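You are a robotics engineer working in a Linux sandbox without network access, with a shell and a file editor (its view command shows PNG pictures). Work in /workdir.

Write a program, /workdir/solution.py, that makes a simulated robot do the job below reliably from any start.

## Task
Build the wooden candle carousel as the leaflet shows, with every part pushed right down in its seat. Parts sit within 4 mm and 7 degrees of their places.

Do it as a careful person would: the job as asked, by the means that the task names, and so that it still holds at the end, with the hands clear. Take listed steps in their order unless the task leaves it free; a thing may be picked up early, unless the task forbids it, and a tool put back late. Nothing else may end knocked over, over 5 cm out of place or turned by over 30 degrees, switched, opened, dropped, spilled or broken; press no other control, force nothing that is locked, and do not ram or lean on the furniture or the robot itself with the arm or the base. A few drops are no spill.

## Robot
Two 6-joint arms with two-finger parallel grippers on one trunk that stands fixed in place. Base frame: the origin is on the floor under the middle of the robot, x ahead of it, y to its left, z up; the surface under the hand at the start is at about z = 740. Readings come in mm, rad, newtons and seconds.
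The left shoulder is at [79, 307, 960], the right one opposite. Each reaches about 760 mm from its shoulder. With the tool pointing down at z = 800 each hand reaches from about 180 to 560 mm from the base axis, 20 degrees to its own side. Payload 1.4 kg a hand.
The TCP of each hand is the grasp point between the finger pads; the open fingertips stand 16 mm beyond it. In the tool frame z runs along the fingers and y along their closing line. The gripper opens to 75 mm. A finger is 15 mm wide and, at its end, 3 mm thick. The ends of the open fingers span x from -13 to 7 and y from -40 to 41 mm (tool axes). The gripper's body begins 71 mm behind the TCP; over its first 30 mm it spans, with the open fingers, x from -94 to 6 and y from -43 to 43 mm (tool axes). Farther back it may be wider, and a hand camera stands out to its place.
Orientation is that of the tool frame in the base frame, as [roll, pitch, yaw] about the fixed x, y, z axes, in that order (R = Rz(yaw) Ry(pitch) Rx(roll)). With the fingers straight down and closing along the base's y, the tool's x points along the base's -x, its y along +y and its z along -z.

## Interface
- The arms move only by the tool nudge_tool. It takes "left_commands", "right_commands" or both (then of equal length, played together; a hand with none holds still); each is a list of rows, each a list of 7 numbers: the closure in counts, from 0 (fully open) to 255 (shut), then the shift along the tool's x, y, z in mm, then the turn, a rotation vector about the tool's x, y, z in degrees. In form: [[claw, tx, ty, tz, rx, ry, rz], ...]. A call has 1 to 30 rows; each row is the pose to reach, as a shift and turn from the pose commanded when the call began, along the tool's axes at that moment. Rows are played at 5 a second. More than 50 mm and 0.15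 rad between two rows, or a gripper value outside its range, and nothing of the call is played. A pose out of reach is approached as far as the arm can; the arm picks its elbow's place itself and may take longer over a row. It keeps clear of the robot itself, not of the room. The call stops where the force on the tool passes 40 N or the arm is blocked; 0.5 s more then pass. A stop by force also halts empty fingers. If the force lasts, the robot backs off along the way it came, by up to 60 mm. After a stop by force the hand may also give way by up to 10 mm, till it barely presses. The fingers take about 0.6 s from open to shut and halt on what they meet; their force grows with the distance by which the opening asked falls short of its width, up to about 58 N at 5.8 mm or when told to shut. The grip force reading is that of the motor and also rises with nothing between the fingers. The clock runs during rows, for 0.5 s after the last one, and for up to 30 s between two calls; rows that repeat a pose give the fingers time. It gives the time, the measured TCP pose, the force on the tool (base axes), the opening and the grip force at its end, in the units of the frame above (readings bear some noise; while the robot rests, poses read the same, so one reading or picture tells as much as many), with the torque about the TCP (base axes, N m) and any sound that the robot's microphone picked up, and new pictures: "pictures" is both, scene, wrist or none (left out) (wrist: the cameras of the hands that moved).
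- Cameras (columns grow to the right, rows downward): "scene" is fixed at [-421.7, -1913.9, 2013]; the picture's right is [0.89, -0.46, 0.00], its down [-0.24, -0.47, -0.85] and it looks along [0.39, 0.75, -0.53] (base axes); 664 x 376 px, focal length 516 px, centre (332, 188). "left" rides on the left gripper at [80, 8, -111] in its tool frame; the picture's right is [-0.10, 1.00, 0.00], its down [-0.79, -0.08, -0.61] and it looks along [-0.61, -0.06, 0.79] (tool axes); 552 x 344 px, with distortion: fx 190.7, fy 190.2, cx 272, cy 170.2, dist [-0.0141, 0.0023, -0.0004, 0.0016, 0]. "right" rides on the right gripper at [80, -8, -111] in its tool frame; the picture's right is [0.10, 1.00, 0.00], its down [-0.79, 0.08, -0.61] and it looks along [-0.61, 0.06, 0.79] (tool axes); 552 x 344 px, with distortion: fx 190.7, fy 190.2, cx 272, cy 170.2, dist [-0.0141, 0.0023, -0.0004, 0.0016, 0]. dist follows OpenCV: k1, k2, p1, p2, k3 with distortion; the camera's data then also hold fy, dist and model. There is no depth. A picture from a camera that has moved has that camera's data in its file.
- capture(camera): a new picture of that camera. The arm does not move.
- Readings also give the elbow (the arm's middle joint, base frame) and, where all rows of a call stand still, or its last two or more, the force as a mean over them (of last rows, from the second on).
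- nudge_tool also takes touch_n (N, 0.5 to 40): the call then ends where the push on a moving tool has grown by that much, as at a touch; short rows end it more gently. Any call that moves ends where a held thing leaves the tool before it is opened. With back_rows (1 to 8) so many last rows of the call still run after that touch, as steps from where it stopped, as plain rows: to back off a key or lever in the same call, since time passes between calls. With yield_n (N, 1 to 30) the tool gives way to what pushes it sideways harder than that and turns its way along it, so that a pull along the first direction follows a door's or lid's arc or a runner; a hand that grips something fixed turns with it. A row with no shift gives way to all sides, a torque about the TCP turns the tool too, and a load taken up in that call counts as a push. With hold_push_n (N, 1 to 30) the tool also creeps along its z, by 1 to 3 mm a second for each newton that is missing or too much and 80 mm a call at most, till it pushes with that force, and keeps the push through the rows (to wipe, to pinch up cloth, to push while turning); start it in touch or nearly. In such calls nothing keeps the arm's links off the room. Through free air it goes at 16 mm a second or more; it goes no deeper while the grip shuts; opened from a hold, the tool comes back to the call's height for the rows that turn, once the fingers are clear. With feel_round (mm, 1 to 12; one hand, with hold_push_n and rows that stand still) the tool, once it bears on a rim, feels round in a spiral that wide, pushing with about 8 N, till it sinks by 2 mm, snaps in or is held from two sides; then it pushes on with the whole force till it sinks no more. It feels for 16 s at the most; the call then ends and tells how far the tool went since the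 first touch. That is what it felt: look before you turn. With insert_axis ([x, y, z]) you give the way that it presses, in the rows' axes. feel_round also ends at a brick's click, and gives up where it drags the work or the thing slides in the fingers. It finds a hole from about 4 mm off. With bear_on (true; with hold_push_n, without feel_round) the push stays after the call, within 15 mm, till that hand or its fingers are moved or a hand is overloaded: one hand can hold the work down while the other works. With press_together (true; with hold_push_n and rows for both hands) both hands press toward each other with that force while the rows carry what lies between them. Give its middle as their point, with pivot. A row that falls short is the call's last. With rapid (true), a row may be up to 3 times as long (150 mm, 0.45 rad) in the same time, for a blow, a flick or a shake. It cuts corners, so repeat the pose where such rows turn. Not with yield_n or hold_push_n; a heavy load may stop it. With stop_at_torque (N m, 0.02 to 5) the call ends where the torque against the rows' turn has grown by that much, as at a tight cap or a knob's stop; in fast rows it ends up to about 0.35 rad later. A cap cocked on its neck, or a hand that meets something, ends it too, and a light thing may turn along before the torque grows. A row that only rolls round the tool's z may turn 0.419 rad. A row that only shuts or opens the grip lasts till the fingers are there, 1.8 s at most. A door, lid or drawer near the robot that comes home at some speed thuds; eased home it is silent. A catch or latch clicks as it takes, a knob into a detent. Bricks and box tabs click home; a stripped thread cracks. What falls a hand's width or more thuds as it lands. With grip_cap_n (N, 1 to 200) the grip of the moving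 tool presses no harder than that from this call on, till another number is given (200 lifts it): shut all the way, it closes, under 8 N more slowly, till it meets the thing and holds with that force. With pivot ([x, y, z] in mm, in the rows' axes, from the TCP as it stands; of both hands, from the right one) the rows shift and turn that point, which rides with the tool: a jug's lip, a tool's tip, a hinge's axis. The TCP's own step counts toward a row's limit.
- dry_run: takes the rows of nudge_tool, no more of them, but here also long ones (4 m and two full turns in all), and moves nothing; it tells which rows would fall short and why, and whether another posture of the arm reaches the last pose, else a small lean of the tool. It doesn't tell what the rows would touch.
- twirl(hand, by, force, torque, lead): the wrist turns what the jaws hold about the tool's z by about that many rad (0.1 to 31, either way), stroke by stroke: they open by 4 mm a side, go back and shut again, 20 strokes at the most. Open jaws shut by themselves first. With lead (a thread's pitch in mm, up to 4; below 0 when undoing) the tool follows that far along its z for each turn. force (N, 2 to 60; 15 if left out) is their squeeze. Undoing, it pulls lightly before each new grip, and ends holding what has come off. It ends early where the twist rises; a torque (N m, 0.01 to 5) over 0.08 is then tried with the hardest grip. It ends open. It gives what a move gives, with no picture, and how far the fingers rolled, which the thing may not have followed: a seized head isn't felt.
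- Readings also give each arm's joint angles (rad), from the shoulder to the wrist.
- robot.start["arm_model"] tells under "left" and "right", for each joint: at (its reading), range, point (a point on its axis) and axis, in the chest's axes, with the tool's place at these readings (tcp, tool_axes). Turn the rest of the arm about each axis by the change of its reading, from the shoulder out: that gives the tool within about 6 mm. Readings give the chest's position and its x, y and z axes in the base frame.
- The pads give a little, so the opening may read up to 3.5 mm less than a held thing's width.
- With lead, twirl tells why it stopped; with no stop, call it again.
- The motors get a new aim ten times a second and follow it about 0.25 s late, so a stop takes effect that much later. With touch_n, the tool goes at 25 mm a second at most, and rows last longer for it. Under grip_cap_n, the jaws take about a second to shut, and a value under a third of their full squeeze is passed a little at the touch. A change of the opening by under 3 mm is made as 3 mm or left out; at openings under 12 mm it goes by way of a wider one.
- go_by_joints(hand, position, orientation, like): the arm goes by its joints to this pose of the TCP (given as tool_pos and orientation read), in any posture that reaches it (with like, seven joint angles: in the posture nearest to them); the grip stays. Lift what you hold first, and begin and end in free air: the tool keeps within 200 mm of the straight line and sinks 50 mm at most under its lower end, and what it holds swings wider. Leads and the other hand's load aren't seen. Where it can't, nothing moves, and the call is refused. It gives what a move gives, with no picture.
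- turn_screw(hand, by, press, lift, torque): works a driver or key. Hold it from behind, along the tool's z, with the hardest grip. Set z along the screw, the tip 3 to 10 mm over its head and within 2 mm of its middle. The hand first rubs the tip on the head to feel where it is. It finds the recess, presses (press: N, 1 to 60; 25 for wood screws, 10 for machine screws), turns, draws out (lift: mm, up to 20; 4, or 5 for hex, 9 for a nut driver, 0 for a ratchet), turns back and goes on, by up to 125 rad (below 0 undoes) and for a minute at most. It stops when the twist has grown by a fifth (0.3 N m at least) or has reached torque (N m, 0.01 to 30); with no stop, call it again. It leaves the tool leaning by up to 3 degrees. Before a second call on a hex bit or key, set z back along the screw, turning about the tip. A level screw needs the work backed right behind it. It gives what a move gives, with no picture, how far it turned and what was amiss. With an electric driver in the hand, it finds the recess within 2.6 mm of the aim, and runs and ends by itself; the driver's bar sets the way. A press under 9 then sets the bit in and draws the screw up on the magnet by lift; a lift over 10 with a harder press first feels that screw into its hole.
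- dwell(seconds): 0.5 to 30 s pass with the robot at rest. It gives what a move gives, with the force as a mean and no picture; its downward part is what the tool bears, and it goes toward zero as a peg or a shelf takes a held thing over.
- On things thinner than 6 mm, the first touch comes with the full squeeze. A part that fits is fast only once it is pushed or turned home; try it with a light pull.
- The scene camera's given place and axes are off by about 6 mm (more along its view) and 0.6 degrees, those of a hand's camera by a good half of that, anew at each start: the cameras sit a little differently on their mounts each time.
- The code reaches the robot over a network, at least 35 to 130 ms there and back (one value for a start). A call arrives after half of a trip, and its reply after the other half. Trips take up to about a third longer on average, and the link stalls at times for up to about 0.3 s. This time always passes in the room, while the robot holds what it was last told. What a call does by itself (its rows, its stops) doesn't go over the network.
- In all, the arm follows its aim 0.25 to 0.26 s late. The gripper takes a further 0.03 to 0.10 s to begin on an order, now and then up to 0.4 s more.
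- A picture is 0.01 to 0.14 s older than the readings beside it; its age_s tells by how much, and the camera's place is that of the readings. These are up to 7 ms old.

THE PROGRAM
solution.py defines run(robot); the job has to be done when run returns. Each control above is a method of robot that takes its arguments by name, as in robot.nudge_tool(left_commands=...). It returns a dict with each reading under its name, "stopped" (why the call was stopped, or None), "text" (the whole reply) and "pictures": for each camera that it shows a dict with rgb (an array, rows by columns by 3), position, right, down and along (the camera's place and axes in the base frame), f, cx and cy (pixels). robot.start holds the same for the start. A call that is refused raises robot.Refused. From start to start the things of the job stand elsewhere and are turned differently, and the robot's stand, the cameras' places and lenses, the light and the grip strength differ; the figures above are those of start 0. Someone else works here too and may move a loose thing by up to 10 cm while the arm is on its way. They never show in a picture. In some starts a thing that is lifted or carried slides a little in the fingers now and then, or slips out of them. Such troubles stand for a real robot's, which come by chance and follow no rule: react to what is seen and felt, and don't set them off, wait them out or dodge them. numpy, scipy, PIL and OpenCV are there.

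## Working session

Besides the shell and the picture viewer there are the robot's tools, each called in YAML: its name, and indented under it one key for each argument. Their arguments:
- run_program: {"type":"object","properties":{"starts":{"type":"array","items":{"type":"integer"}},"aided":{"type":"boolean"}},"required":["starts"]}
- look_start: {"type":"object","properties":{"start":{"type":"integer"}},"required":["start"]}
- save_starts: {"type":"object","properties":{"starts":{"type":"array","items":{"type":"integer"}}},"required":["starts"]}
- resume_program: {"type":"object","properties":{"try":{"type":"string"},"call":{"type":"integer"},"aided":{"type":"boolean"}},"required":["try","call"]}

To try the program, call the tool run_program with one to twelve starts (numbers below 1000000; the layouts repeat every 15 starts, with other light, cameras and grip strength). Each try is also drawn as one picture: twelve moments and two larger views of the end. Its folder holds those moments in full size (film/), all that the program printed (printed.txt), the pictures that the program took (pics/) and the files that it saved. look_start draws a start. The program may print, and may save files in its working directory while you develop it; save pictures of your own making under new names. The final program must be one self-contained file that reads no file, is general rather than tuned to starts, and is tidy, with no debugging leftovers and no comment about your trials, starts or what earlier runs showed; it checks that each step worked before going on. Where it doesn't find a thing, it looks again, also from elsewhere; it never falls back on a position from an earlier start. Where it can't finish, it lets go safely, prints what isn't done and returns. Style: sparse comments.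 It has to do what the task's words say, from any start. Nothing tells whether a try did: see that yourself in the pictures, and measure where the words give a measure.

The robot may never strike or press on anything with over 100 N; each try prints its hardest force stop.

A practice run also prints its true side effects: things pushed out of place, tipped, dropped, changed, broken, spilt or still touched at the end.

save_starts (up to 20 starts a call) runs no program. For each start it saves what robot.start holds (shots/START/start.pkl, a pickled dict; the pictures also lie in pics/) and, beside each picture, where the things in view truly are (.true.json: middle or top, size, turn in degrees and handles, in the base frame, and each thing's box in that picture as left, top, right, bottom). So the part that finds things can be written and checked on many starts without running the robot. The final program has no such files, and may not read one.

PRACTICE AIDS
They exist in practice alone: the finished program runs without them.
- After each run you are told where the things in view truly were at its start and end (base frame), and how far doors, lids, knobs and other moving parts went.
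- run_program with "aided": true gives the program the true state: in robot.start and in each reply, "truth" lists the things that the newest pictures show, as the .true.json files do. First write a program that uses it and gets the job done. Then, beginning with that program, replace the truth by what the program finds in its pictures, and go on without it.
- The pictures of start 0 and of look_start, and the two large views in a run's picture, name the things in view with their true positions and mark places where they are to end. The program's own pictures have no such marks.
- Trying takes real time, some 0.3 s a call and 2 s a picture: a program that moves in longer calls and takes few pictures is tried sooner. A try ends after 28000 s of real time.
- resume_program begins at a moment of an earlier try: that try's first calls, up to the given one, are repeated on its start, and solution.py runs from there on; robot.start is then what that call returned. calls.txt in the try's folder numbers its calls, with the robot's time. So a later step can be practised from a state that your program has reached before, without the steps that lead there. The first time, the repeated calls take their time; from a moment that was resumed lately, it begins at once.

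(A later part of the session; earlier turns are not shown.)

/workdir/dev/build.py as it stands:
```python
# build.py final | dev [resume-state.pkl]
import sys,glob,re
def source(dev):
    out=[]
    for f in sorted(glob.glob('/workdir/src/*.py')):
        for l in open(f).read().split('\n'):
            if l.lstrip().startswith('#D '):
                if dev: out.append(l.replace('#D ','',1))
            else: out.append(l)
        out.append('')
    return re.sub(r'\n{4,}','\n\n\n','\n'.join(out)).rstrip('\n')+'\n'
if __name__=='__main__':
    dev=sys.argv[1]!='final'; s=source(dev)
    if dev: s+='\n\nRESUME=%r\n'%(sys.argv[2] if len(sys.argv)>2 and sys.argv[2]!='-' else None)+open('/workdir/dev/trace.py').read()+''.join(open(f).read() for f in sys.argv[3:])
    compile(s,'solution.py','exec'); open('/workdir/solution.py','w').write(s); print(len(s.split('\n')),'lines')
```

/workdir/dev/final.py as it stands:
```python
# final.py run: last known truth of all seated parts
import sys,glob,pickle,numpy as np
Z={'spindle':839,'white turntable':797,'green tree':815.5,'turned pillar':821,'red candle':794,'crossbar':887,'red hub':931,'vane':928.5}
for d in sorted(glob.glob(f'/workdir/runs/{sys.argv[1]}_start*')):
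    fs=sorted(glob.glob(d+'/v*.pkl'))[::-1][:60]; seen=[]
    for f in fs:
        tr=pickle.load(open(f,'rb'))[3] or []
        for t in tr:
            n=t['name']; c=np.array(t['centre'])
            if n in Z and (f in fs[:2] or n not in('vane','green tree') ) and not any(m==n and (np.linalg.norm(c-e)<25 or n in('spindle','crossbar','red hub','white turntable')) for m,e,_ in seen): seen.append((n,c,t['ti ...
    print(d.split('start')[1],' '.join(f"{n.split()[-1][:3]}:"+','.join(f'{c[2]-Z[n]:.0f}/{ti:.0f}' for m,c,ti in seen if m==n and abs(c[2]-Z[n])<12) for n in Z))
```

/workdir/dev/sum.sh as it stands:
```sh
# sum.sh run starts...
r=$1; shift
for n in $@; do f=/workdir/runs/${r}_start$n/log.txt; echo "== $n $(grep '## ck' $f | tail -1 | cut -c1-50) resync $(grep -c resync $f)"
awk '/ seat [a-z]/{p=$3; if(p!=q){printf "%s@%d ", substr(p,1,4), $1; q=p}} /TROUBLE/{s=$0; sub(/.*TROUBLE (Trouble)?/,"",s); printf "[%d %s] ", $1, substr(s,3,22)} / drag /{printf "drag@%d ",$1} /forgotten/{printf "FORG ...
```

```bash
cd /workdir; export OMP_NUM_THREADS=1 OPENBLAS_NUM_THREADS=1; rm -rf /tmp/src_038; cp -r src /tmp/src_038; python3 dev/build.py dev -; cat dev/limits; wc solution.py; df -h /workdir | tail -1
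```

```text
3181 lines
dict(trouble=12,sim=2700,real=4800)
  3180  20341 164632 solution.py
/dev/vda        252G   12G   70G  15% /
```

run_program:
  starts: [18,19,21,22,24,27,17,20,23,25,26,28]
  aided: true

```text
start 18: the program ran to its end; ended at 2312 s after 1657 calls; force stops 0; side effects: none; picture: runs/038_start18/film.png
truly, at the start (base frame, mm): carousel base middle [475.0, -100.0, 758.0], turned -90.0 degrees; spindle middle [461.0, 157.0, 839.0], turned -92.0 degrees; white turntable middle [605.0, 68.0, 753.0], turned -85.0 degrees; green tree middle [313.0, 302.0, 771.0], turned 157.0 degrees; green tree middle [555.0, 305.0, 771.0], turned -62.0 degrees; green tree middle [352.0, 174.0, 771.0], turned 43.0 degrees; turned pillar middle [465.0, 209.0, 825.0], turned -92.0 degrees; turned pillar middle [462.0, 105.0, 825.0], turned -92.0 degrees; crossbar middle [571.0, -394.0, 747.0], turned -84.0 degrees; red hub middle [763.0, 191.0, 759.0], turned 136.0 degrees; vane middle [628.0, -134.0, 747.0], turned -103.0 degrees; vane middle [405.0, -266.0, 769.0], turned -115.0 degrees; vane middle [317.0, -34.0, 747.0], turned 113.0 degrees; vane middle [503.0, -299.0, 747.0], turned -102.0 degrees; vane middle [592.0, -443.0, 757.0], turned 166.0 degrees; vane middle [325.0, -390.0, 751.0], turned 128.0 degrees
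truly, at the end (base frame, mm): carousel base middle [475.0, -100.0, 758.0], turned -90.0 degrees; white turntable middle [475.0, -101.0, 797.0], turned 0.0 degrees; green tree middle [476.0, -135.0, 816.0], turned 165.0 degrees; green tree middle [445.0, -84.0, 816.0], turned 103.0 degrees; turned pillar middle [475.0, -22.0, 821.0], turned -111.0 degrees; turned pillar middle [475.0, -178.0, 821.0], turned -123.0 degrees; crossbar middle [475.0, -100.0, 887.0], turned 90.0 degrees; red hub middle [475.0, -101.0, 931.0], turned -3.0 degrees; vane middle [417.0, -131.0, 929.0], turned -153.0 degrees; vane middle [478.0, -37.0, 929.0], turned 87.0 degrees; vane middle [471.0, -166.0, 928.0], turned -93.0 degrees; vane middle [532.0, -72.0, 928.0], turned 27.0 degrees; vane middle [421.0, -66.0, 929.0], turned 147.0 degrees; vane middle [529.0, -136.0, 928.0], turned -33.0 degrees; red candle middle [417.0, -149.0, 794.0], turned -139.0 degrees; red candle middle [417.0, -51.0, 794.0], turned -97.0 degrees
The carousel is built.

start 19: the program ran to its end; ended at 1718 s after 1281 calls; force stops 0; side effects: none; picture: runs/038_start19/film.png
truly, at the start (base frame, mm): carousel base middle [452.0, -183.0, 758.0], turned 179.0 degrees; spindle middle [458.0, 68.0, 839.0], turned -90.0 degrees; white turntable middle [580.0, 33.0, 753.0], turned 79.0 degrees; green tree middle [379.0, 255.0, 771.0], turned -6.0 degrees; green tree middle [635.0, -92.0, 771.0], turned -11.0 degrees; green tree middle [349.0, -8.0, 771.0], turned 135.0 degrees; turned pillar middle [460.0, 120.0, 825.0], turned -90.0 degrees; turned pillar middle [460.0, 16.0, 825.0], turned -90.0 degrees; crossbar middle [561.0, -472.0, 747.0], turned -72.0 degrees; red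 hub middle [633.0, 168.0, 759.0], turned 47.0 degrees; vane middle [324.0, -376.0, 747.0], turned -4.0 degrees; vane middle [476.0, -367.0, 747.0], turned -105.0 degrees; vane middle [507.0, -627.0, 747.0], turned 75.0 degrees; vane middle [591.0, -547.0, 756.0], turned 104.0 degrees; vane middle [364.0, -499.0, 751.0], turned -105.0 degrees; vane middle [572.0, -457.0, 753.0], turned -170.0 degrees
truly, at the end (base frame, mm): carousel base middle [335.0, -186.0, 758.0], turned 173.0 degrees; spindle middle [334.0, -185.0, 839.0], turned -131.0 degrees; white turntable middle [334.0, -185.0, 797.0], turned 39.0 degrees; green tree middle [301.0, -190.0, 815.0], turned -1.0 degrees; green tree middle [355.0, -211.0, 816.0], turned 37.0 degrees; green tree middle [346.0, -153.0, 815.0], turned 88.0 degrees; turned pillar middle [412.0, -196.0, 821.0], turned -129.0 degrees; turned pillar middle [257.0, -175.0, 821.0], turned -127.0 degrees; crossbar middle [334.0, -186.0, 887.0], turned -8.0 degrees; red hub middle [332.0, -183.0, 931.0], turned 16.0 degrees; vane middle [377.0, -137.0, 928.0], turned 46.0 degrees; vane middle [350.0, -245.0, 930.0], turned -74.0 degrees; vane middle [288.0, -230.0, 929.0], turned -134.0 degrees; vane middle [314.0, -122.0, 927.0], turned 106.0 degrees; vane middle [395.0, -199.0, 930.0], turned -14.0 degrees; vane middle [270.0, -168.0, 927.0], turned 166.0 degrees
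The carousel is built.

start 21: the program ran to its end; ended at 2070 s after 1599 calls; force stops 0; side effects: none; picture: runs/038_start21/film.png
truly, at the start (base frame, mm): carousel base middle [525.0, 50.0, 758.0], turned -90.0 degrees; spindle middle [517.0, 315.0, 839.0], turned -93.0 degrees; white turntable middle [636.0, 277.0, 753.0], turned -106.0 degrees; green tree middle [600.0, 442.0, 771.0], turned 91.0 degrees; green tree middle [408.0, 190.0, 771.0], turned 172.0 degrees; green tree middle [353.0, -19.0, 771.0], turned 96.0 degrees; turned pillar middle [522.0, 367.0, 825.0], turned -93.0 degrees; turned pillar middle [517.0, 263.0, 825.0], turned -93.0 degrees; crossbar middle [296.0, -258.0, 747.0], turned 119.0 degrees; red hub middle [296.0, 282.0, 759.0], turned -117.0 degrees; vane middle [665.0, 25.0, 747.0], turned 75.0 degrees; vane middle [367.0, -84.0, 747.0], turned -31.0 degrees; vane middle [647.0, -102.0, 747.0], turned -27.0 degrees; vane middle [618.0, -270.0, 747.0], turned 151.0 degrees; vane middle [494.0, -400.0, 769.0], turned 36.0 degrees; vane middle [604.0, -390.0, 751.0], turned -126.0 degrees
truly, at the end (base frame, mm): carousel base middle [399.0, 61.0, 771.0], turned -110.0 degrees; spindle middle [400.0, 49.0, 851.0], turned -166.0 degrees; white turntable middle [399.0, 54.0, 810.0], turned 138.0 degrees; green tree middle [422.0, 86.0, 834.0], turned -8.0 degrees; green tree middle [361.0, 63.0, 783.0], turned 106.0 degrees; green tree middle [514.0, 104.0, 750.0], turned -59.0 degrees; turned pillar middle [478.0, -66.0, 749.0], turned -52.0 degrees; turned pillar middle [427.0, 119.0, 843.0], turned -121.0 degrees; crossbar middle [323.0, -304.0, 747.0], turned -137.0 degrees; red hub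 middle [296.0, 282.0, 759.0], turned -117.0 degrees; vane middle [665.0, 25.0, 747.0], turned 75.0 degrees; vane middle [353.0, -99.0, 751.0], turned -47.0 degrees; vane middle [647.0, -102.0, 747.0], turned -27.0 degrees; vane middle [618.0, -270.0, 747.0], turned 151.0 degrees; vane middle [261.0, -175.0, 747.0], turned -85.0 degrees; vane middle [604.0, -390.0, 751.0], turned -126.0 degrees
stopped by file

start 22: the program ran to its end; ended at 1781 s after 1299 calls; force stops 0; side effects: none; picture: runs/038_start22/film.png
truly, at the start (base frame, mm): carousel base middle [430.0, -208.0, 758.0], turned -89.0 degrees; spindle middle [458.0, 68.0, 839.0], turned -90.0 degrees; white turntable middle [654.0, 151.0, 753.0], turned 98.0 degrees; green tree middle [354.0, 194.0, 771.0], turned 179.0 degrees; green tree middle [578.0, -67.0, 771.0], turned -8.0 degrees; green tree middle [327.0, 109.0, 771.0], turned -100.0 degrees; turned pillar middle [460.0, 120.0, 825.0], turned -90.0 degrees; turned pillar middle [460.0, 16.0, 825.0], turned -90.0 degrees; crossbar middle [635.0, -221.0, 747.0], turned -100.0 degrees; red hub middle [539.0, 188.0, 759.0], turned 141.0 degrees; vane middle [335.0, -369.0, 747.0], turned 8.0 degrees; vane middle [504.0, -386.0, 747.0], turned -141.0 degrees; vane middle [321.0, -527.0, 747.0], turned 138.0 degrees; vane middle [599.0, -469.0, 747.0], turned 59.0 degrees; vane middle [507.0, -656.0, 751.0], turned -16.0 degrees; vane middle [497.0, -554.0, 751.0], turned -81.0 degrees
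truly, at the end (base frame, mm): carousel base middle [317.0, -177.0, 758.0], turned -96.0 degrees; spindle middle [316.0, -176.0, 839.0], turned 163.0 degrees; white turntable middle [317.0, -177.0, 797.0], turned 15.0 degrees; green tree middle [284.0, -167.0, 815.0], turned 140.0 degrees; green tree middle [325.0, -209.0, 816.0], turned 19.0 degrees; green tree middle [341.0, -152.0, 816.0], turned 164.0 degrees; turned pillar middle [325.0, -100.0, 821.0], turned -115.0 degrees; turned pillar middle [308.0, -255.0, 821.0], turned -96.0 degrees; crossbar middle [317.0, -177.0, 887.0], turned -96.0 degrees; red hub middle [315.0, -175.0, 931.0], turned 91.0 degrees; vane middle [380.0, -174.0, 928.0], turned 1.0 degrees; vane middle [282.0, -120.0, 928.0], turned 121.0 degrees; vane middle [251.0, -177.0, 928.0], turned -179.0 degrees; vane middle [347.0, -119.0, 928.0], turned 61.0 degrees; vane middle [349.0, -230.0, 929.0], turned -59.0 degrees; vane middle [284.0, -232.0, 929.0], turned -119.0 degrees
The carousel is built.

start 24: the program ran to its end; ended at 1962 s after 1446 calls; force stops 0; side effects: none; picture: runs/038_start24/film.png
truly, at the start (base frame, mm): carousel base middle [519.0, 14.0, 758.0], turned -99.0 degrees; spindle middle [358.0, 282.0, 839.0], turned -91.0 degrees; white turntable middle [495.0, 216.0, 753.0], turned -80.0 degrees; green tree middle [442.0, 433.0, 771.0], turned -113.0 degrees; green tree middle [574.0, 394.0, 771.0], turned -58.0 degrees; green tree middle [307.0, 65.0, 771.0], turned -138.0 degrees; turned pillar middle [361.0, 334.0, 825.0], turned -91.0 degrees; turned pillar middle [359.0, 230.0, 825.0], turned -91.0 degrees; crossbar middle [659.0, -374.0, 747.0], turned -106.0 degrees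; red hub middle [642.0, 294.0, 759.0], turned -123.0 degrees; vane middle [321.0, -51.0, 747.0], turned -73.0 degrees; vane middle [595.0, -165.0, 747.0], turned 107.0 degrees; vane middle [608.0, -289.0, 751.0], turned 110.0 degrees; vane middle [346.0, -275.0, 747.0], turned -120.0 degrees; vane middle [350.0, -400.0, 751.0], turned 39.0 degrees; vane middle [478.0, -406.0, 754.0], turned 104.0 degrees
truly, at the end (base frame, mm): carousel base middle [452.0, 30.0, 758.0], turned -98.0 degrees; white turntable middle [452.0, 29.0, 797.0], turned 3.0 degrees; green tree middle [480.0, 48.0, 816.0], turned -165.0 degrees; green tree middle [454.0, -4.0, 815.0], turned -135.0 degrees; turned pillar middle [441.0, -47.0, 821.0], turned -127.0 degrees; turned pillar middle [464.0, 107.0, 821.0], turned -132.0 degrees; crossbar middle [453.0, 30.0, 887.0], turned 82.0 degrees; red hub middle [451.0, 28.0, 931.0], turned 61.0 degrees; vane middle [394.0, 59.0, 928.0], turned 151.0 degrees; vane middle [396.0, -5.0, 928.0], turned -149.0 degrees; vane middle [452.0, -36.0, 928.0], turned -89.0 degrees; vane middle [506.0, 61.0, 929.0], turned 31.0 degrees; vane middle [507.0, -3.0, 929.0], turned -29.0 degrees; vane middle [450.0, 93.0, 929.0], turned 91.0 degrees; red candle middle [388.0, -10.0, 794.0], turned -179.0 degrees; red candle middle [402.0, 87.0, 794.0], turned -178.0 degrees
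The carousel is built.

start 27: the program ran to its end; ended at 1812 s after 1345 calls; force stops 0; side effects: none; picture: runs/038_start27/film.png
truly, at the start (base frame, mm): carousel base middle [449.0, -198.0, 758.0], turned -76.0 degrees; spindle middle [475.0, 65.0, 839.0], turned -89.0 degrees; white turntable middle [570.0, -9.0, 753.0], turned -90.0 degrees; green tree middle [496.0, 212.0, 771.0], turned -11.0 degrees; green tree middle [338.0, 107.0, 771.0], turned -1.0 degrees; green tree middle [563.0, 192.0, 771.0], turned -109.0 degrees; turned pillar middle [476.0, 117.0, 825.0], turned -89.0 degrees; turned pillar middle [478.0, 13.0, 825.0], turned -89.0 degrees; crossbar middle [566.0, -474.0, 747.0], turned -76.0 degrees; red hub middle [651.0, 140.0, 759.0], turned 49.0 degrees; vane middle [342.0, -391.0, 748.0], turned 32.0 degrees; vane middle [617.0, -613.0, 747.0], turned -116.0 degrees; vane middle [544.0, -407.0, 761.0], turned -15.0 degrees; vane middle [644.0, -479.0, 747.0], turned -101.0 degrees; vane middle [446.0, -676.0, 751.0], turned -35.0 degrees; vane middle [340.0, -575.0, 751.0], turned 37.0 degrees
truly, at the end (base frame, mm): carousel base middle [344.0, -179.0, 758.0], turned -76.0 degrees; white turntable middle [345.0, -179.0, 797.0], turned 131.0 degrees; green tree middle [314.0, -167.0, 816.0], turned -3.0 degrees; green tree middle [371.0, -157.0, 815.0], turned 92.0 degrees; turned pillar middle [326.0, -103.0, 822.0], turned -121.0 degrees; crossbar middle [346.0, -179.0, 887.0], turned 104.0 degrees; red hub middle [348.0, -176.0, 931.0], turned 90.0 degrees; vane middle [316.0, -120.0, 928.0], turned 120.0 degrees; vane middle [617.0, -613.0, 747.0], turned -116.0 degrees; vane middle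 [380.0, -232.0, 929.0], turned -60.0 degrees; vane middle [295.0, -596.0, 747.0], turned -177.0 degrees; vane middle [412.0, -176.0, 924.0], turned 0.0 degrees; vane middle [380.0, -121.0, 924.0], turned 60.0 degrees; red candle middle [299.0, -241.0, 794.0], turned -124.0 degrees; red candle middle [275.0, -146.0, 794.0], turned -18.0 degrees; red candle middle [412.0, -212.0, 794.0], turned -165.0 degrees
stopped by file

start 17: the program ran to its end; ended at 1898 s after 1436 calls; force stops 0; side effects: none; picture: runs/038_start17/film.png
truly, at the start (base frame, mm): carousel base middle [564.0, -104.0, 758.0], turned -92.0 degrees; spindle middle [508.0, 168.0, 839.0], turned -90.0 degrees; white turntable middle [707.0, 346.0, 753.0], turned 21.0 degrees; green tree middle [468.0, 322.0, 771.0], turned -13.0 degrees; green tree middle [356.0, -63.0, 771.0], turned 40.0 degrees; green tree middle [406.0, 281.0, 771.0], turned 94.0 degrees; turned pillar middle [510.0, 220.0, 825.0], turned -90.0 degrees; turned pillar middle [510.0, 116.0, 825.0], turned -90.0 degrees; crossbar middle [563.0, -328.0, 747.0], turned 96.0 degrees; red hub middle [690.0, 133.0, 759.0], turned 26.0 degrees; vane middle [475.0, -290.0, 769.0], turned -160.0 degrees; vane middle [389.0, -294.0, 747.0], turned 65.0 degrees; vane middle [658.0, -291.0, 747.0], turned 109.0 degrees; vane middle [546.0, -496.0, 747.0], turned -148.0 degrees; vane middle [634.0, -429.0, 747.0], turned -99.0 degrees; vane middle [373.0, -418.0, 751.0], turned 165.0 degrees
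truly, at the end (base frame, mm): carousel base middle [487.0, -92.0, 758.0], turned -93.0 degrees; spindle middle [488.0, -91.0, 839.0], turned -43.0 degrees; white turntable middle [488.0, -92.0, 797.0], turned 34.0 degrees; green tree middle [502.0, -61.0, 815.0], turned -34.0 degrees; green tree middle [454.0, -94.0, 816.0], turned 105.0 degrees; green tree middle [507.0, -120.0, 816.0], turned 140.0 degrees; turned pillar middle [484.0, -170.0, 821.0], turned -111.0 degrees; turned pillar middle [491.0, -14.0, 821.0], turned -112.0 degrees; crossbar middle [488.0, -91.0, 887.0], turned -93.0 degrees; red hub middle [490.0, -89.0, 931.0], turned -82.0 degrees; vane middle [450.0, -39.0, 928.0], turned 128.0 degrees; vane middle [530.0, -140.0, 929.0], turned -52.0 degrees; vane middle [426.0, -99.0, 930.0], turned -172.0 degrees; vane middle [553.0, -80.0, 927.0], turned 8.0 degrees; vane middle [466.0, -149.0, 931.0], turned -112.0 degrees; vane middle [513.0, -30.0, 927.0], turned 68.0 degrees
The carousel is built.

start 20: the program ran to its end; ended at 1694 s after 1262 calls; force stops 0; side effects: none; picture: runs/038_start20/film.png
truly, at the start (base frame, mm): carousel base middle [558.0, -143.0, 758.0], turned -93.0 degrees; spindle middle [464.0, 106.0, 839.0], turned -97.0 degrees; white turntable middle [587.0, 97.0, 753.0], turned -102.0 degrees; green tree middle [560.0, 303.0, 771.0], turned -78.0 degrees; green tree middle [434.0, 296.0, 771.0], turned -93.0 degrees; green tree middle [496.0, 298.0, 771.0], turned 7.0 degrees; turned pillar middle [473.0, 157.0, 825.0], turned -97.0 degrees; turned pillar middle [460.0, 54.0, 825.0], turned -97.0 degrees; crossbar middle [651.0, -495.0, 747.0], turned -25.0 degrees; red hub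 middle [699.0, 280.0, 759.0], turned -108.0 degrees; vane middle [357.0, -355.0, 747.0], turned 57.0 degrees; vane middle [631.0, -319.0, 747.0], turned 68.0 degrees; vane middle [480.0, -443.0, 768.0], turned -5.0 degrees; vane middle [476.0, -490.0, 768.0], turned -5.0 degrees; vane middle [410.0, -568.0, 769.0], turned -74.0 degrees; vane middle [558.0, -586.0, 747.0], turned -19.0 degrees
truly, at the end (base frame, mm): carousel base middle [312.0, -152.0, 758.0], turned -94.0 degrees; spindle middle [312.0, -153.0, 839.0], turned 174.0 degrees; white turntable middle [312.0, -152.0, 797.0], turned -159.0 degrees; green tree middle [291.0, -179.0, 816.0], turned -158.0 degrees; green tree middle [345.0, -157.0, 815.0], turned 119.0 degrees; green tree middle [300.0, -121.0, 816.0], turned -110.0 degrees; turned pillar middle [307.0, -230.0, 821.0], turned -83.0 degrees; turned pillar middle [317.0, -74.0, 821.0], turned -120.0 degrees; crossbar middle [312.0, -153.0, 887.0], turned 87.0 degrees; red hub middle [313.0, -154.0, 931.0], turned -99.0 degrees; vane middle [290.0, -94.0, 929.0], turned 111.0 degrees; vane middle [337.0, -214.0, 928.0], turned -69.0 degrees; vane middle [273.0, -204.0, 929.0], turned -129.0 degrees; vane middle [354.0, -104.0, 928.0], turned 51.0 degrees; vane middle [250.0, -143.0, 929.0], turned 171.0 degrees; vane middle [377.0, -163.0, 927.0], turned -9.0 degrees
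The carousel is built.

start 23: the program ran to its end; ended at 1872 s after 1286 calls; force stops 0; side effects: none; picture: runs/038_start23/film.png
truly, at the start (base frame, mm): carousel base middle [477.0, -37.0, 758.0], turned -90.0 degrees; spindle middle [459.0, 207.0, 839.0], turned -89.0 degrees; white turntable middle [680.0, 203.0, 753.0], turned -176.0 degrees; green tree middle [408.0, 377.0, 771.0], turned 147.0 degrees; green tree middle [457.0, 375.0, 771.0], turned 130.0 degrees; green tree middle [512.0, 419.0, 771.0], turned -84.0 degrees; turned pillar middle [460.0, 260.0, 825.0], turned -89.0 degrees; turned pillar middle [462.0, 156.0, 825.0], turned -89.0 degrees; crossbar middle [612.0, -278.0, 747.0], turned -89.0 degrees; red hub middle [580.0, 387.0, 759.0], turned 101.0 degrees; vane middle [669.0, -114.0, 747.0], turned -113.0 degrees; vane middle [609.0, -281.0, 760.0], turned 122.0 degrees; vane middle [594.0, -446.0, 747.0], turned 46.0 degrees; vane middle [397.0, -359.0, 747.0], turned -114.0 degrees; vane middle [402.0, -233.0, 751.0], turned -174.0 degrees; vane middle [480.0, -468.0, 769.0], turned 166.0 degrees
truly, at the end (base frame, mm): carousel base middle [325.0, -61.0, 758.0], turned -84.0 degrees; spindle middle [324.0, -60.0, 839.0], turned -152.0 degrees; white turntable middle [324.0, -60.0, 797.0], turned 154.0 degrees; green tree middle [339.0, -29.0, 816.0], turned 40.0 degrees; green tree middle [291.0, -62.0, 815.0], turned -118.0 degrees; turned pillar middle [317.0, 17.0, 821.0], turned -128.0 degrees; crossbar middle [325.0, -61.0, 887.0], turned -84.0 degrees; red hub middle [323.0, -59.0, 931.0], turned 40.0 degrees; vane middle [365.0, -109.0, 929.0], turned -50.0 degrees; vane middle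 [282.0, -10.0, 928.0], turned 130.0 degrees; vane middle [345.0, 1.0, 928.0], turned 70.0 degrees; vane middle [387.0, -48.0, 929.0], turned 10.0 degrees; vane middle [260.0, -70.0, 928.0], turned -170.0 degrees; vane middle [301.0, -120.0, 929.0], turned -110.0 degrees; red candle middle [272.0, -115.0, 794.0], turned -155.0 degrees; red candle middle [262.0, -18.0, 794.0], turned -95.0 degrees
The carousel is built.

start 25: the program ran to its end; ended at 1808 s after 1409 calls; force stops 0; side effects: none; picture: runs/038_start25/film.png
truly, at the start (base frame, mm): carousel base middle [531.0, 46.0, 758.0], turned -88.0 degrees; spindle middle [508.0, 318.0, 839.0], turned -90.0 degrees; white turntable middle [631.0, 325.0, 753.0], turned -5.0 degrees; green tree middle [490.0, 178.0, 771.0], turned 79.0 degrees; green tree middle [371.0, 324.0, 771.0], turned -60.0 degrees; green tree middle [465.0, 469.0, 771.0], turned -55.0 degrees; turned pillar middle [510.0, 370.0, 825.0], turned -90.0 degrees; turned pillar middle [510.0, 266.0, 825.0], turned -90.0 degrees; crossbar middle [699.0, -282.0, 747.0], turned 11.0 degrees; red hub middle [672.0, 506.0, 759.0], turned 89.0 degrees; vane middle [359.0, 76.0, 747.0], turned 158.0 degrees; vane middle [379.0, -117.0, 747.0], turned 73.0 degrees; vane middle [377.0, -294.0, 747.0], turned -174.0 degrees; vane middle [525.0, -295.0, 768.0], turned -1.0 degrees; vane middle [648.0, -144.0, 747.0], turned 111.0 degrees; vane middle [591.0, -370.0, 751.0], turned 164.0 degrees
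truly, at the end (base frame, mm): carousel base middle [531.0, 45.0, 758.0], turned -88.0 degrees; spindle middle [530.0, 46.0, 839.0], turned 176.0 degrees; white turntable middle [531.0, 46.0, 797.0], turned 159.0 degrees; green tree middle [552.0, 20.0, 816.0], turned 85.0 degrees; green tree middle [542.0, 78.0, 815.0], turned 132.0 degrees; green tree middle [497.0, 41.0, 815.0], turned -35.0 degrees; turned pillar middle [534.0, -32.0, 821.0], turned -97.0 degrees; turned pillar middle [528.0, 124.0, 821.0], turned -108.0 degrees; crossbar middle [531.0, 46.0, 887.0], turned 92.0 degrees; red hub middle [529.0, 47.0, 931.0], turned 117.0 degrees; vane middle [472.0, 17.0, 928.0], turned -153.0 degrees; vane middle [532.0, 112.0, 928.0], turned 87.0 degrees; vane middle [526.0, -17.0, 929.0], turned -93.0 degrees; vane middle [586.0, 77.0, 929.0], turned 27.0 degrees; vane middle [475.0, 82.0, 927.0], turned 147.0 degrees; vane middle [584.0, 13.0, 929.0], turned -33.0 degrees
The carousel is built.

start 26: the program ran to its end; ended at 1491 s after 1061 calls; force stops 0; side effects: none; picture: runs/038_start26/film.png
truly, at the start (base frame, mm): carousel base middle [475.0, 200.0, 758.0], turned -90.0 degrees; spindle middle [472.0, 460.0, 839.0], turned -86.0 degrees; white turntable middle [269.0, 620.0, 753.0], turned 81.0 degrees; green tree middle [320.0, 492.0, 750.0], turned 138.0 degrees; green tree middle [637.0, 253.0, 771.0], turned 128.0 degrees; green tree middle [412.0, 629.0, 771.0], turned -137.0 degrees; turned pillar middle [467.0, 511.0, 825.0], turned -86.0 degrees; turned pillar middle [475.0, 408.0, 825.0], turned -86.0 degrees; crossbar middle [638.0, -41.0, 747.0], turned -91.0 degrees; red hub middle [636.0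, 403.0, 759.0], turned 71.0 degrees; vane middle [625.0, 153.0, 747.0], turned 48.0 degrees; vane middle [293.0, 81.0, 747.0], turned 142.0 degrees; vane middle [456.0, -52.0, 768.0], turned 1.0 degrees; vane middle [320.0, -10.0, 747.0], turned 134.0 degrees; vane middle [419.0, 63.0, 768.0], turned -176.0 degrees; vane middle [641.0, -114.0, 761.0], turned 129.0 degrees
truly, at the end (base frame, mm): carousel base middle [360.0, 200.0, 758.0], turned -83.0 degrees; white turntable middle [359.0, 200.0, 797.0], turned 51.0 degrees; green tree middle [365.0, 234.0, 815.0], turned 160.0 degrees; green tree middle [386.0, 179.0, 816.0], turned -148.0 degrees; green tree middle [327.0, 188.0, 815.0], turned -167.0 degrees; turned pillar middle [369.0, 123.0, 821.0], turned -148.0 degrees; crossbar middle [360.0, 201.0, 887.0], turned -83.0 degrees; red hub middle [358.0, 202.0, 931.0], turned 58.0 degrees; vane middle [415.0, 232.0, 929.0], turned 28.0 degrees; vane middle [301.0, 171.0, 928.0], turned -152.0 degrees; vane middle [356.0, 137.0, 929.0], turned -92.0 degrees; vane middle [360.0, 266.0, 928.0], turned 88.0 degrees; vane middle [303.0, 236.0, 928.0], turned 148.0 degrees; vane middle [412.0, 168.0, 929.0], turned -32.0 degrees; red candle middle [308.0, 145.0, 794.0], turned -173.0 degrees; red candle middle [296.0, 241.0, 794.0], turned -12.0 degrees
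The carousel is built.

start 28: the program ran to its end; ended at 1852 s after 1271 calls; force stops 0; side effects: none; picture: runs/038_start28/film.png
truly, at the start (base frame, mm): carousel base middle [559.0, -83.0, 758.0], turned -97.0 degrees; spindle middle [429.0, 171.0, 839.0], turned -106.0 degrees; white turntable middle [573.0, 104.0, 753.0], turned -86.0 degrees; green tree middle [541.0, 347.0, 771.0], turned -25.0 degrees; green tree middle [700.0, 94.0, 771.0], turned -88.0 degrees; green tree middle [504.0, 278.0, 771.0], turned 22.0 degrees; turned pillar middle [446.0, 220.0, 825.0], turned -106.0 degrees; turned pillar middle [417.0, 120.0, 825.0], turned -106.0 degrees; crossbar middle [607.0, -336.0, 747.0], turned -87.0 degrees; red hub middle [764.0, 185.0, 759.0], turned -162.0 degrees; vane middle [666.0, -367.0, 747.0], turned -101.0 degrees; vane middle [503.0, -297.0, 768.0], turned 3.0 degrees; vane middle [561.0, -415.0, 754.0], turned -20.0 degrees; vane middle [470.0, -583.0, 747.0], turned -110.0 degrees; vane middle [371.0, -341.0, 747.0], turned 45.0 degrees; vane middle [512.0, -488.0, 768.0], turned 3.0 degrees
truly, at the end (base frame, mm): carousel base middle [344.0, -94.0, 758.0], turned -99.0 degrees; spindle middle [346.0, -93.0, 839.0], turned 31.0 degrees; white turntable middle [345.0, -94.0, 797.0], turned 89.0 degrees; green tree middle [328.0, -123.0, 816.0], turned 42.0 degrees; green tree middle [329.0, -64.0, 816.0], turned -171.0 degrees; turned pillar middle [333.0, -171.0, 821.0], turned -120.0 degrees; turned pillar middle [356.0, -17.0, 821.0], turned -139.0 degrees; crossbar middle [345.0, -94.0, 887.0], turned 81.0 degrees; red hub middle [347.0, -93.0, 931.0], turned 77.0 degrees; vane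 middle [284.0, -79.0, 929.0], turned 167.0 degrees; vane middle [391.0, -46.0, 927.0], turned 47.0 degrees; vane middle [303.0, -140.0, 930.0], turned -133.0 degrees; vane middle [328.0, -31.0, 928.0], turned 108.0 degrees; vane middle [410.0, -107.0, 927.0], turned -13.0 degrees; vane middle [367.0, -154.0, 929.0], turned -73.0 degrees; red candle middle [280.0, -134.0, 794.0], turned -179.0 degrees
The carousel is built.
```

```bash
cd /workdir; export OMP_NUM_THREADS=1 OPENBLAS_NUM_THREADS=1; sh dev/sum.sh 038 18 19 21 22 24 27 17 20 23 25 26 28 | cut -c1-900; python3 dev/final.py 038 | cut -c1-250
```

```text
== 18 2287.9 ## ck 47 cpu 361 real 3771 rss 254 351 resync 5
spin@137 turn@222 tree@286 Trou@473 [473 the seat doesn't suit ] tree@475 Trou@478 [478 the seat doesn't suit ] tree@480 pill@555 cand@692 cros@1010 drag@1201 hub@1258 vane@1327 [1582 a thing had to be look] [1659 a thing had to be look] [1800 a thing had to be look] [1945 opped('out of reach')] [1946 fit()] drag@2062 FORGOT@2114 [2114 a thing had to be look] 
== 19 1694.5 ## ck 27 cpu 236 real 2881 rss 254 345 resync 6
spin@161 turn@230 tree@300 pill@528 cand@647 cros@1010 hub@1095 vane@1182 [1596 a thing had to be look] 
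== 21 2070.0 ## ck 34 cpu 336 real 3868 rss 167 423 resync 14
spin@179 turn@296 tree@353 pill@575 cand@705 [861 out of reach')] [951 a thing had to be look] [963 the grasp doesn't suit] cros@1120 [1506 the hole wasn't found"] [1711 the hole wasn't found"] [1724 out of reach')] [1734 out of reach')] FORGOT@1791 [1791 a thing had to be look] [1820 a thing had to be look] [1988 the fingers missed')] [2023 the fingers missed')] [2034 the grasp doesn't suit] [2070 no grasp')] 
== 22 1764.0 ## ck 28 cpu 213 real 3136 rss 254 352 resync 8
spin@176 turn@246 tree@320 pill@575 cand@718 drag@1040 cros@1087 hub@1167 vane@1241 [1704 a thing had to be look] 
== 24 1934.8 ## ck 39 cpu 252 real 3099 rss 260 349 resync 10
spin@170 turn@230 tree@301 pill@528 cand@670 [761 opped('out of reach')] drag@970 drag@1002 cros@1059 hub@1156 vane@1212 [1429 opped('stopped in row ] [1623 a thing had to be look] 
== 27 1811.7 ## ck 48 cpu 272 real 2959 rss 268 355 resync 3
spin@164 turn@233 tree@298 pill@576 cand@705 cros@1020 hub@1108 vane@1227 [1512 a thing had to be look] [1662 no free way')] [1665 no free way')] [1669 no free way')] [1674 no free way')] [1678 no free way')] [1683 no free way')] [1719 no free way')] [1723 fit()] [1725 no free way')] [1729 fit()] [1755 a thing had to be look] [1811 a thing had to be look] 
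== 17 1871.8 ## ck 27 cpu 229 real 3305 rss 252 342 resync 5
spin@179 turn@250 tree@319 pill@536 cand@693 Trou@777 [777 the seat doesn't suit ] cand@779 cros@1051 hub@1226 vane@1288 
== 20 1677.8 ## ck 34 cpu 244 real 2908 rss 257 349 resync 12
spin@169 turn@234 tree@306 pill@558 cand@700 drag@970 [977 the thing has moved')] drag@979 drag@1008 cros@1058 hub@1135 vane@1223 [1511 opped('stopped in row ] [1570 opped('stopped in row ] [1626 a thing had to be look] 
== 23 1846.2 ## ck 43 cpu 255 real 3300 rss 167 349 resync 0
spin@168 turn@226 tree@291 [475 opped('out of reach')] pill@506 cand@627 drag@919 cros@975 hub@1058 [1122 a thing had to be look] [1129 the grasp doesn't suit] vane@1145 [1347 a thing had to be look] [1609 fit()] [1778 a thing had to be look] [1844 a thing had to be look] 
== 25 1783.1 ## ck 29 cpu 242 real 3059 rss 254 343 resync 3
spin@124 turn@267 tree@330 pill@627 cand@755 [890 opped('out of reach')] cros@1117 hub@1213 vane@1264 [1599 a thing had to be look] 
== 26 1475.6 ## ck 26 cpu 194 real 2402 rss 252 348 resync 1
spin@159 turn@217 tree@277 pill@544 cand@669 drag@945 cros@1021 hub@1106 vane@1160 
== 28 1835.3 ## ck 33 cpu 234 real 3128 rss 260 339 resync 0
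spin@174 turn@240 tree@304 pill@601 cand@739 [982 a thing had to be look] drag@1032 cros@1120 drag@1232 hub@1288 vane@1351 
17 spi:0/1 tur:0/1 tre:-0/1,0/1,0/1 pil:0/0,0/0 can: cro:0/0 hub:0/1 van:-0/4,0/3,2/2,-2/4,2/2,-2/4
18 spi:0/0 tur:0/0 tre:0/0,0/0,0/0 pil:0/0,0/0 can:0/0 cro:0/0 hub:0/0 van:0/3,0/3,-0/3,-0/3,0/3,-0/3
19 spi:0/1 tur:0/1 tre:-0/1,0/1,-0/1 pil:0/0,0/0 can:0/0 cro:0/0 hub:0/1 van:-0/3,2/2,0/3,-2/4,2/2,-2/4
20 spi:0/1 tur:0/1 tre:0/1,-0/1,0/1 pil:0/0,0/0 can: cro:0/0 hub:0/1 van:0/2,-0/4,0/3,-0/3,0/2,-2/4
21 spi: tur: tre: pil:0/0,1/4,1/0,0/0 can:9/14 cro: hub: van:
22 spi:0/1 tur:0/1 tre:-0/1,0/1,0/1 pil:0/0,0/0 can: cro:0/0 hub:0/1 van:-0/3,-0/4,-0/3,-0/4,0/3,0/3
23 spi:0/1 tur:0/1 tre:0/1,-0/1,0/1 pil:0/0,0/0 can:0/0 cro:0/0 hub:0/1 van:0/2,-0/4,-0/3,0/3,-0/3,0/3
24 spi:0/1 tur:0/1 tre:0/1,0/1,-0/1 pil:0/0,0/0 can: cro:0/0 hub:0/1 van:-0/3,-0/4,-0/4,0/2,0/3,0/2
25 spi:0/1 tur:0/1 tre:0/1,-0/1,-0/1 pil:0/0,0/0 can:0/0 cro:0/0 hub:0/1 van:-0/3,-0/4,0/2,0/3,-2/4,0/2
26 spi:0/1 tur:0/1 tre:-0/1,0/1,-0/1 pil:0/0,0/0 can: cro:0/0 hub:0/1 van:0/3,-0/3,0/3,-0/3,-0/4,0/2
27 spi:0/2 tur:0/2 tre:0/2,0/2,-0/2 pil:1/1,1/1 can: cro:0/1 hub:0/4 van:-0/6,0/6,-4/8,-4/7
28 spi:0/1 tur:0/1 tre:0/1,0/1 pil:0/0,0/0 can:0/0 cro:0/0 hub:0/1 van:0/2,-2/4,2/2,-0/3,-2/4,0/3
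```

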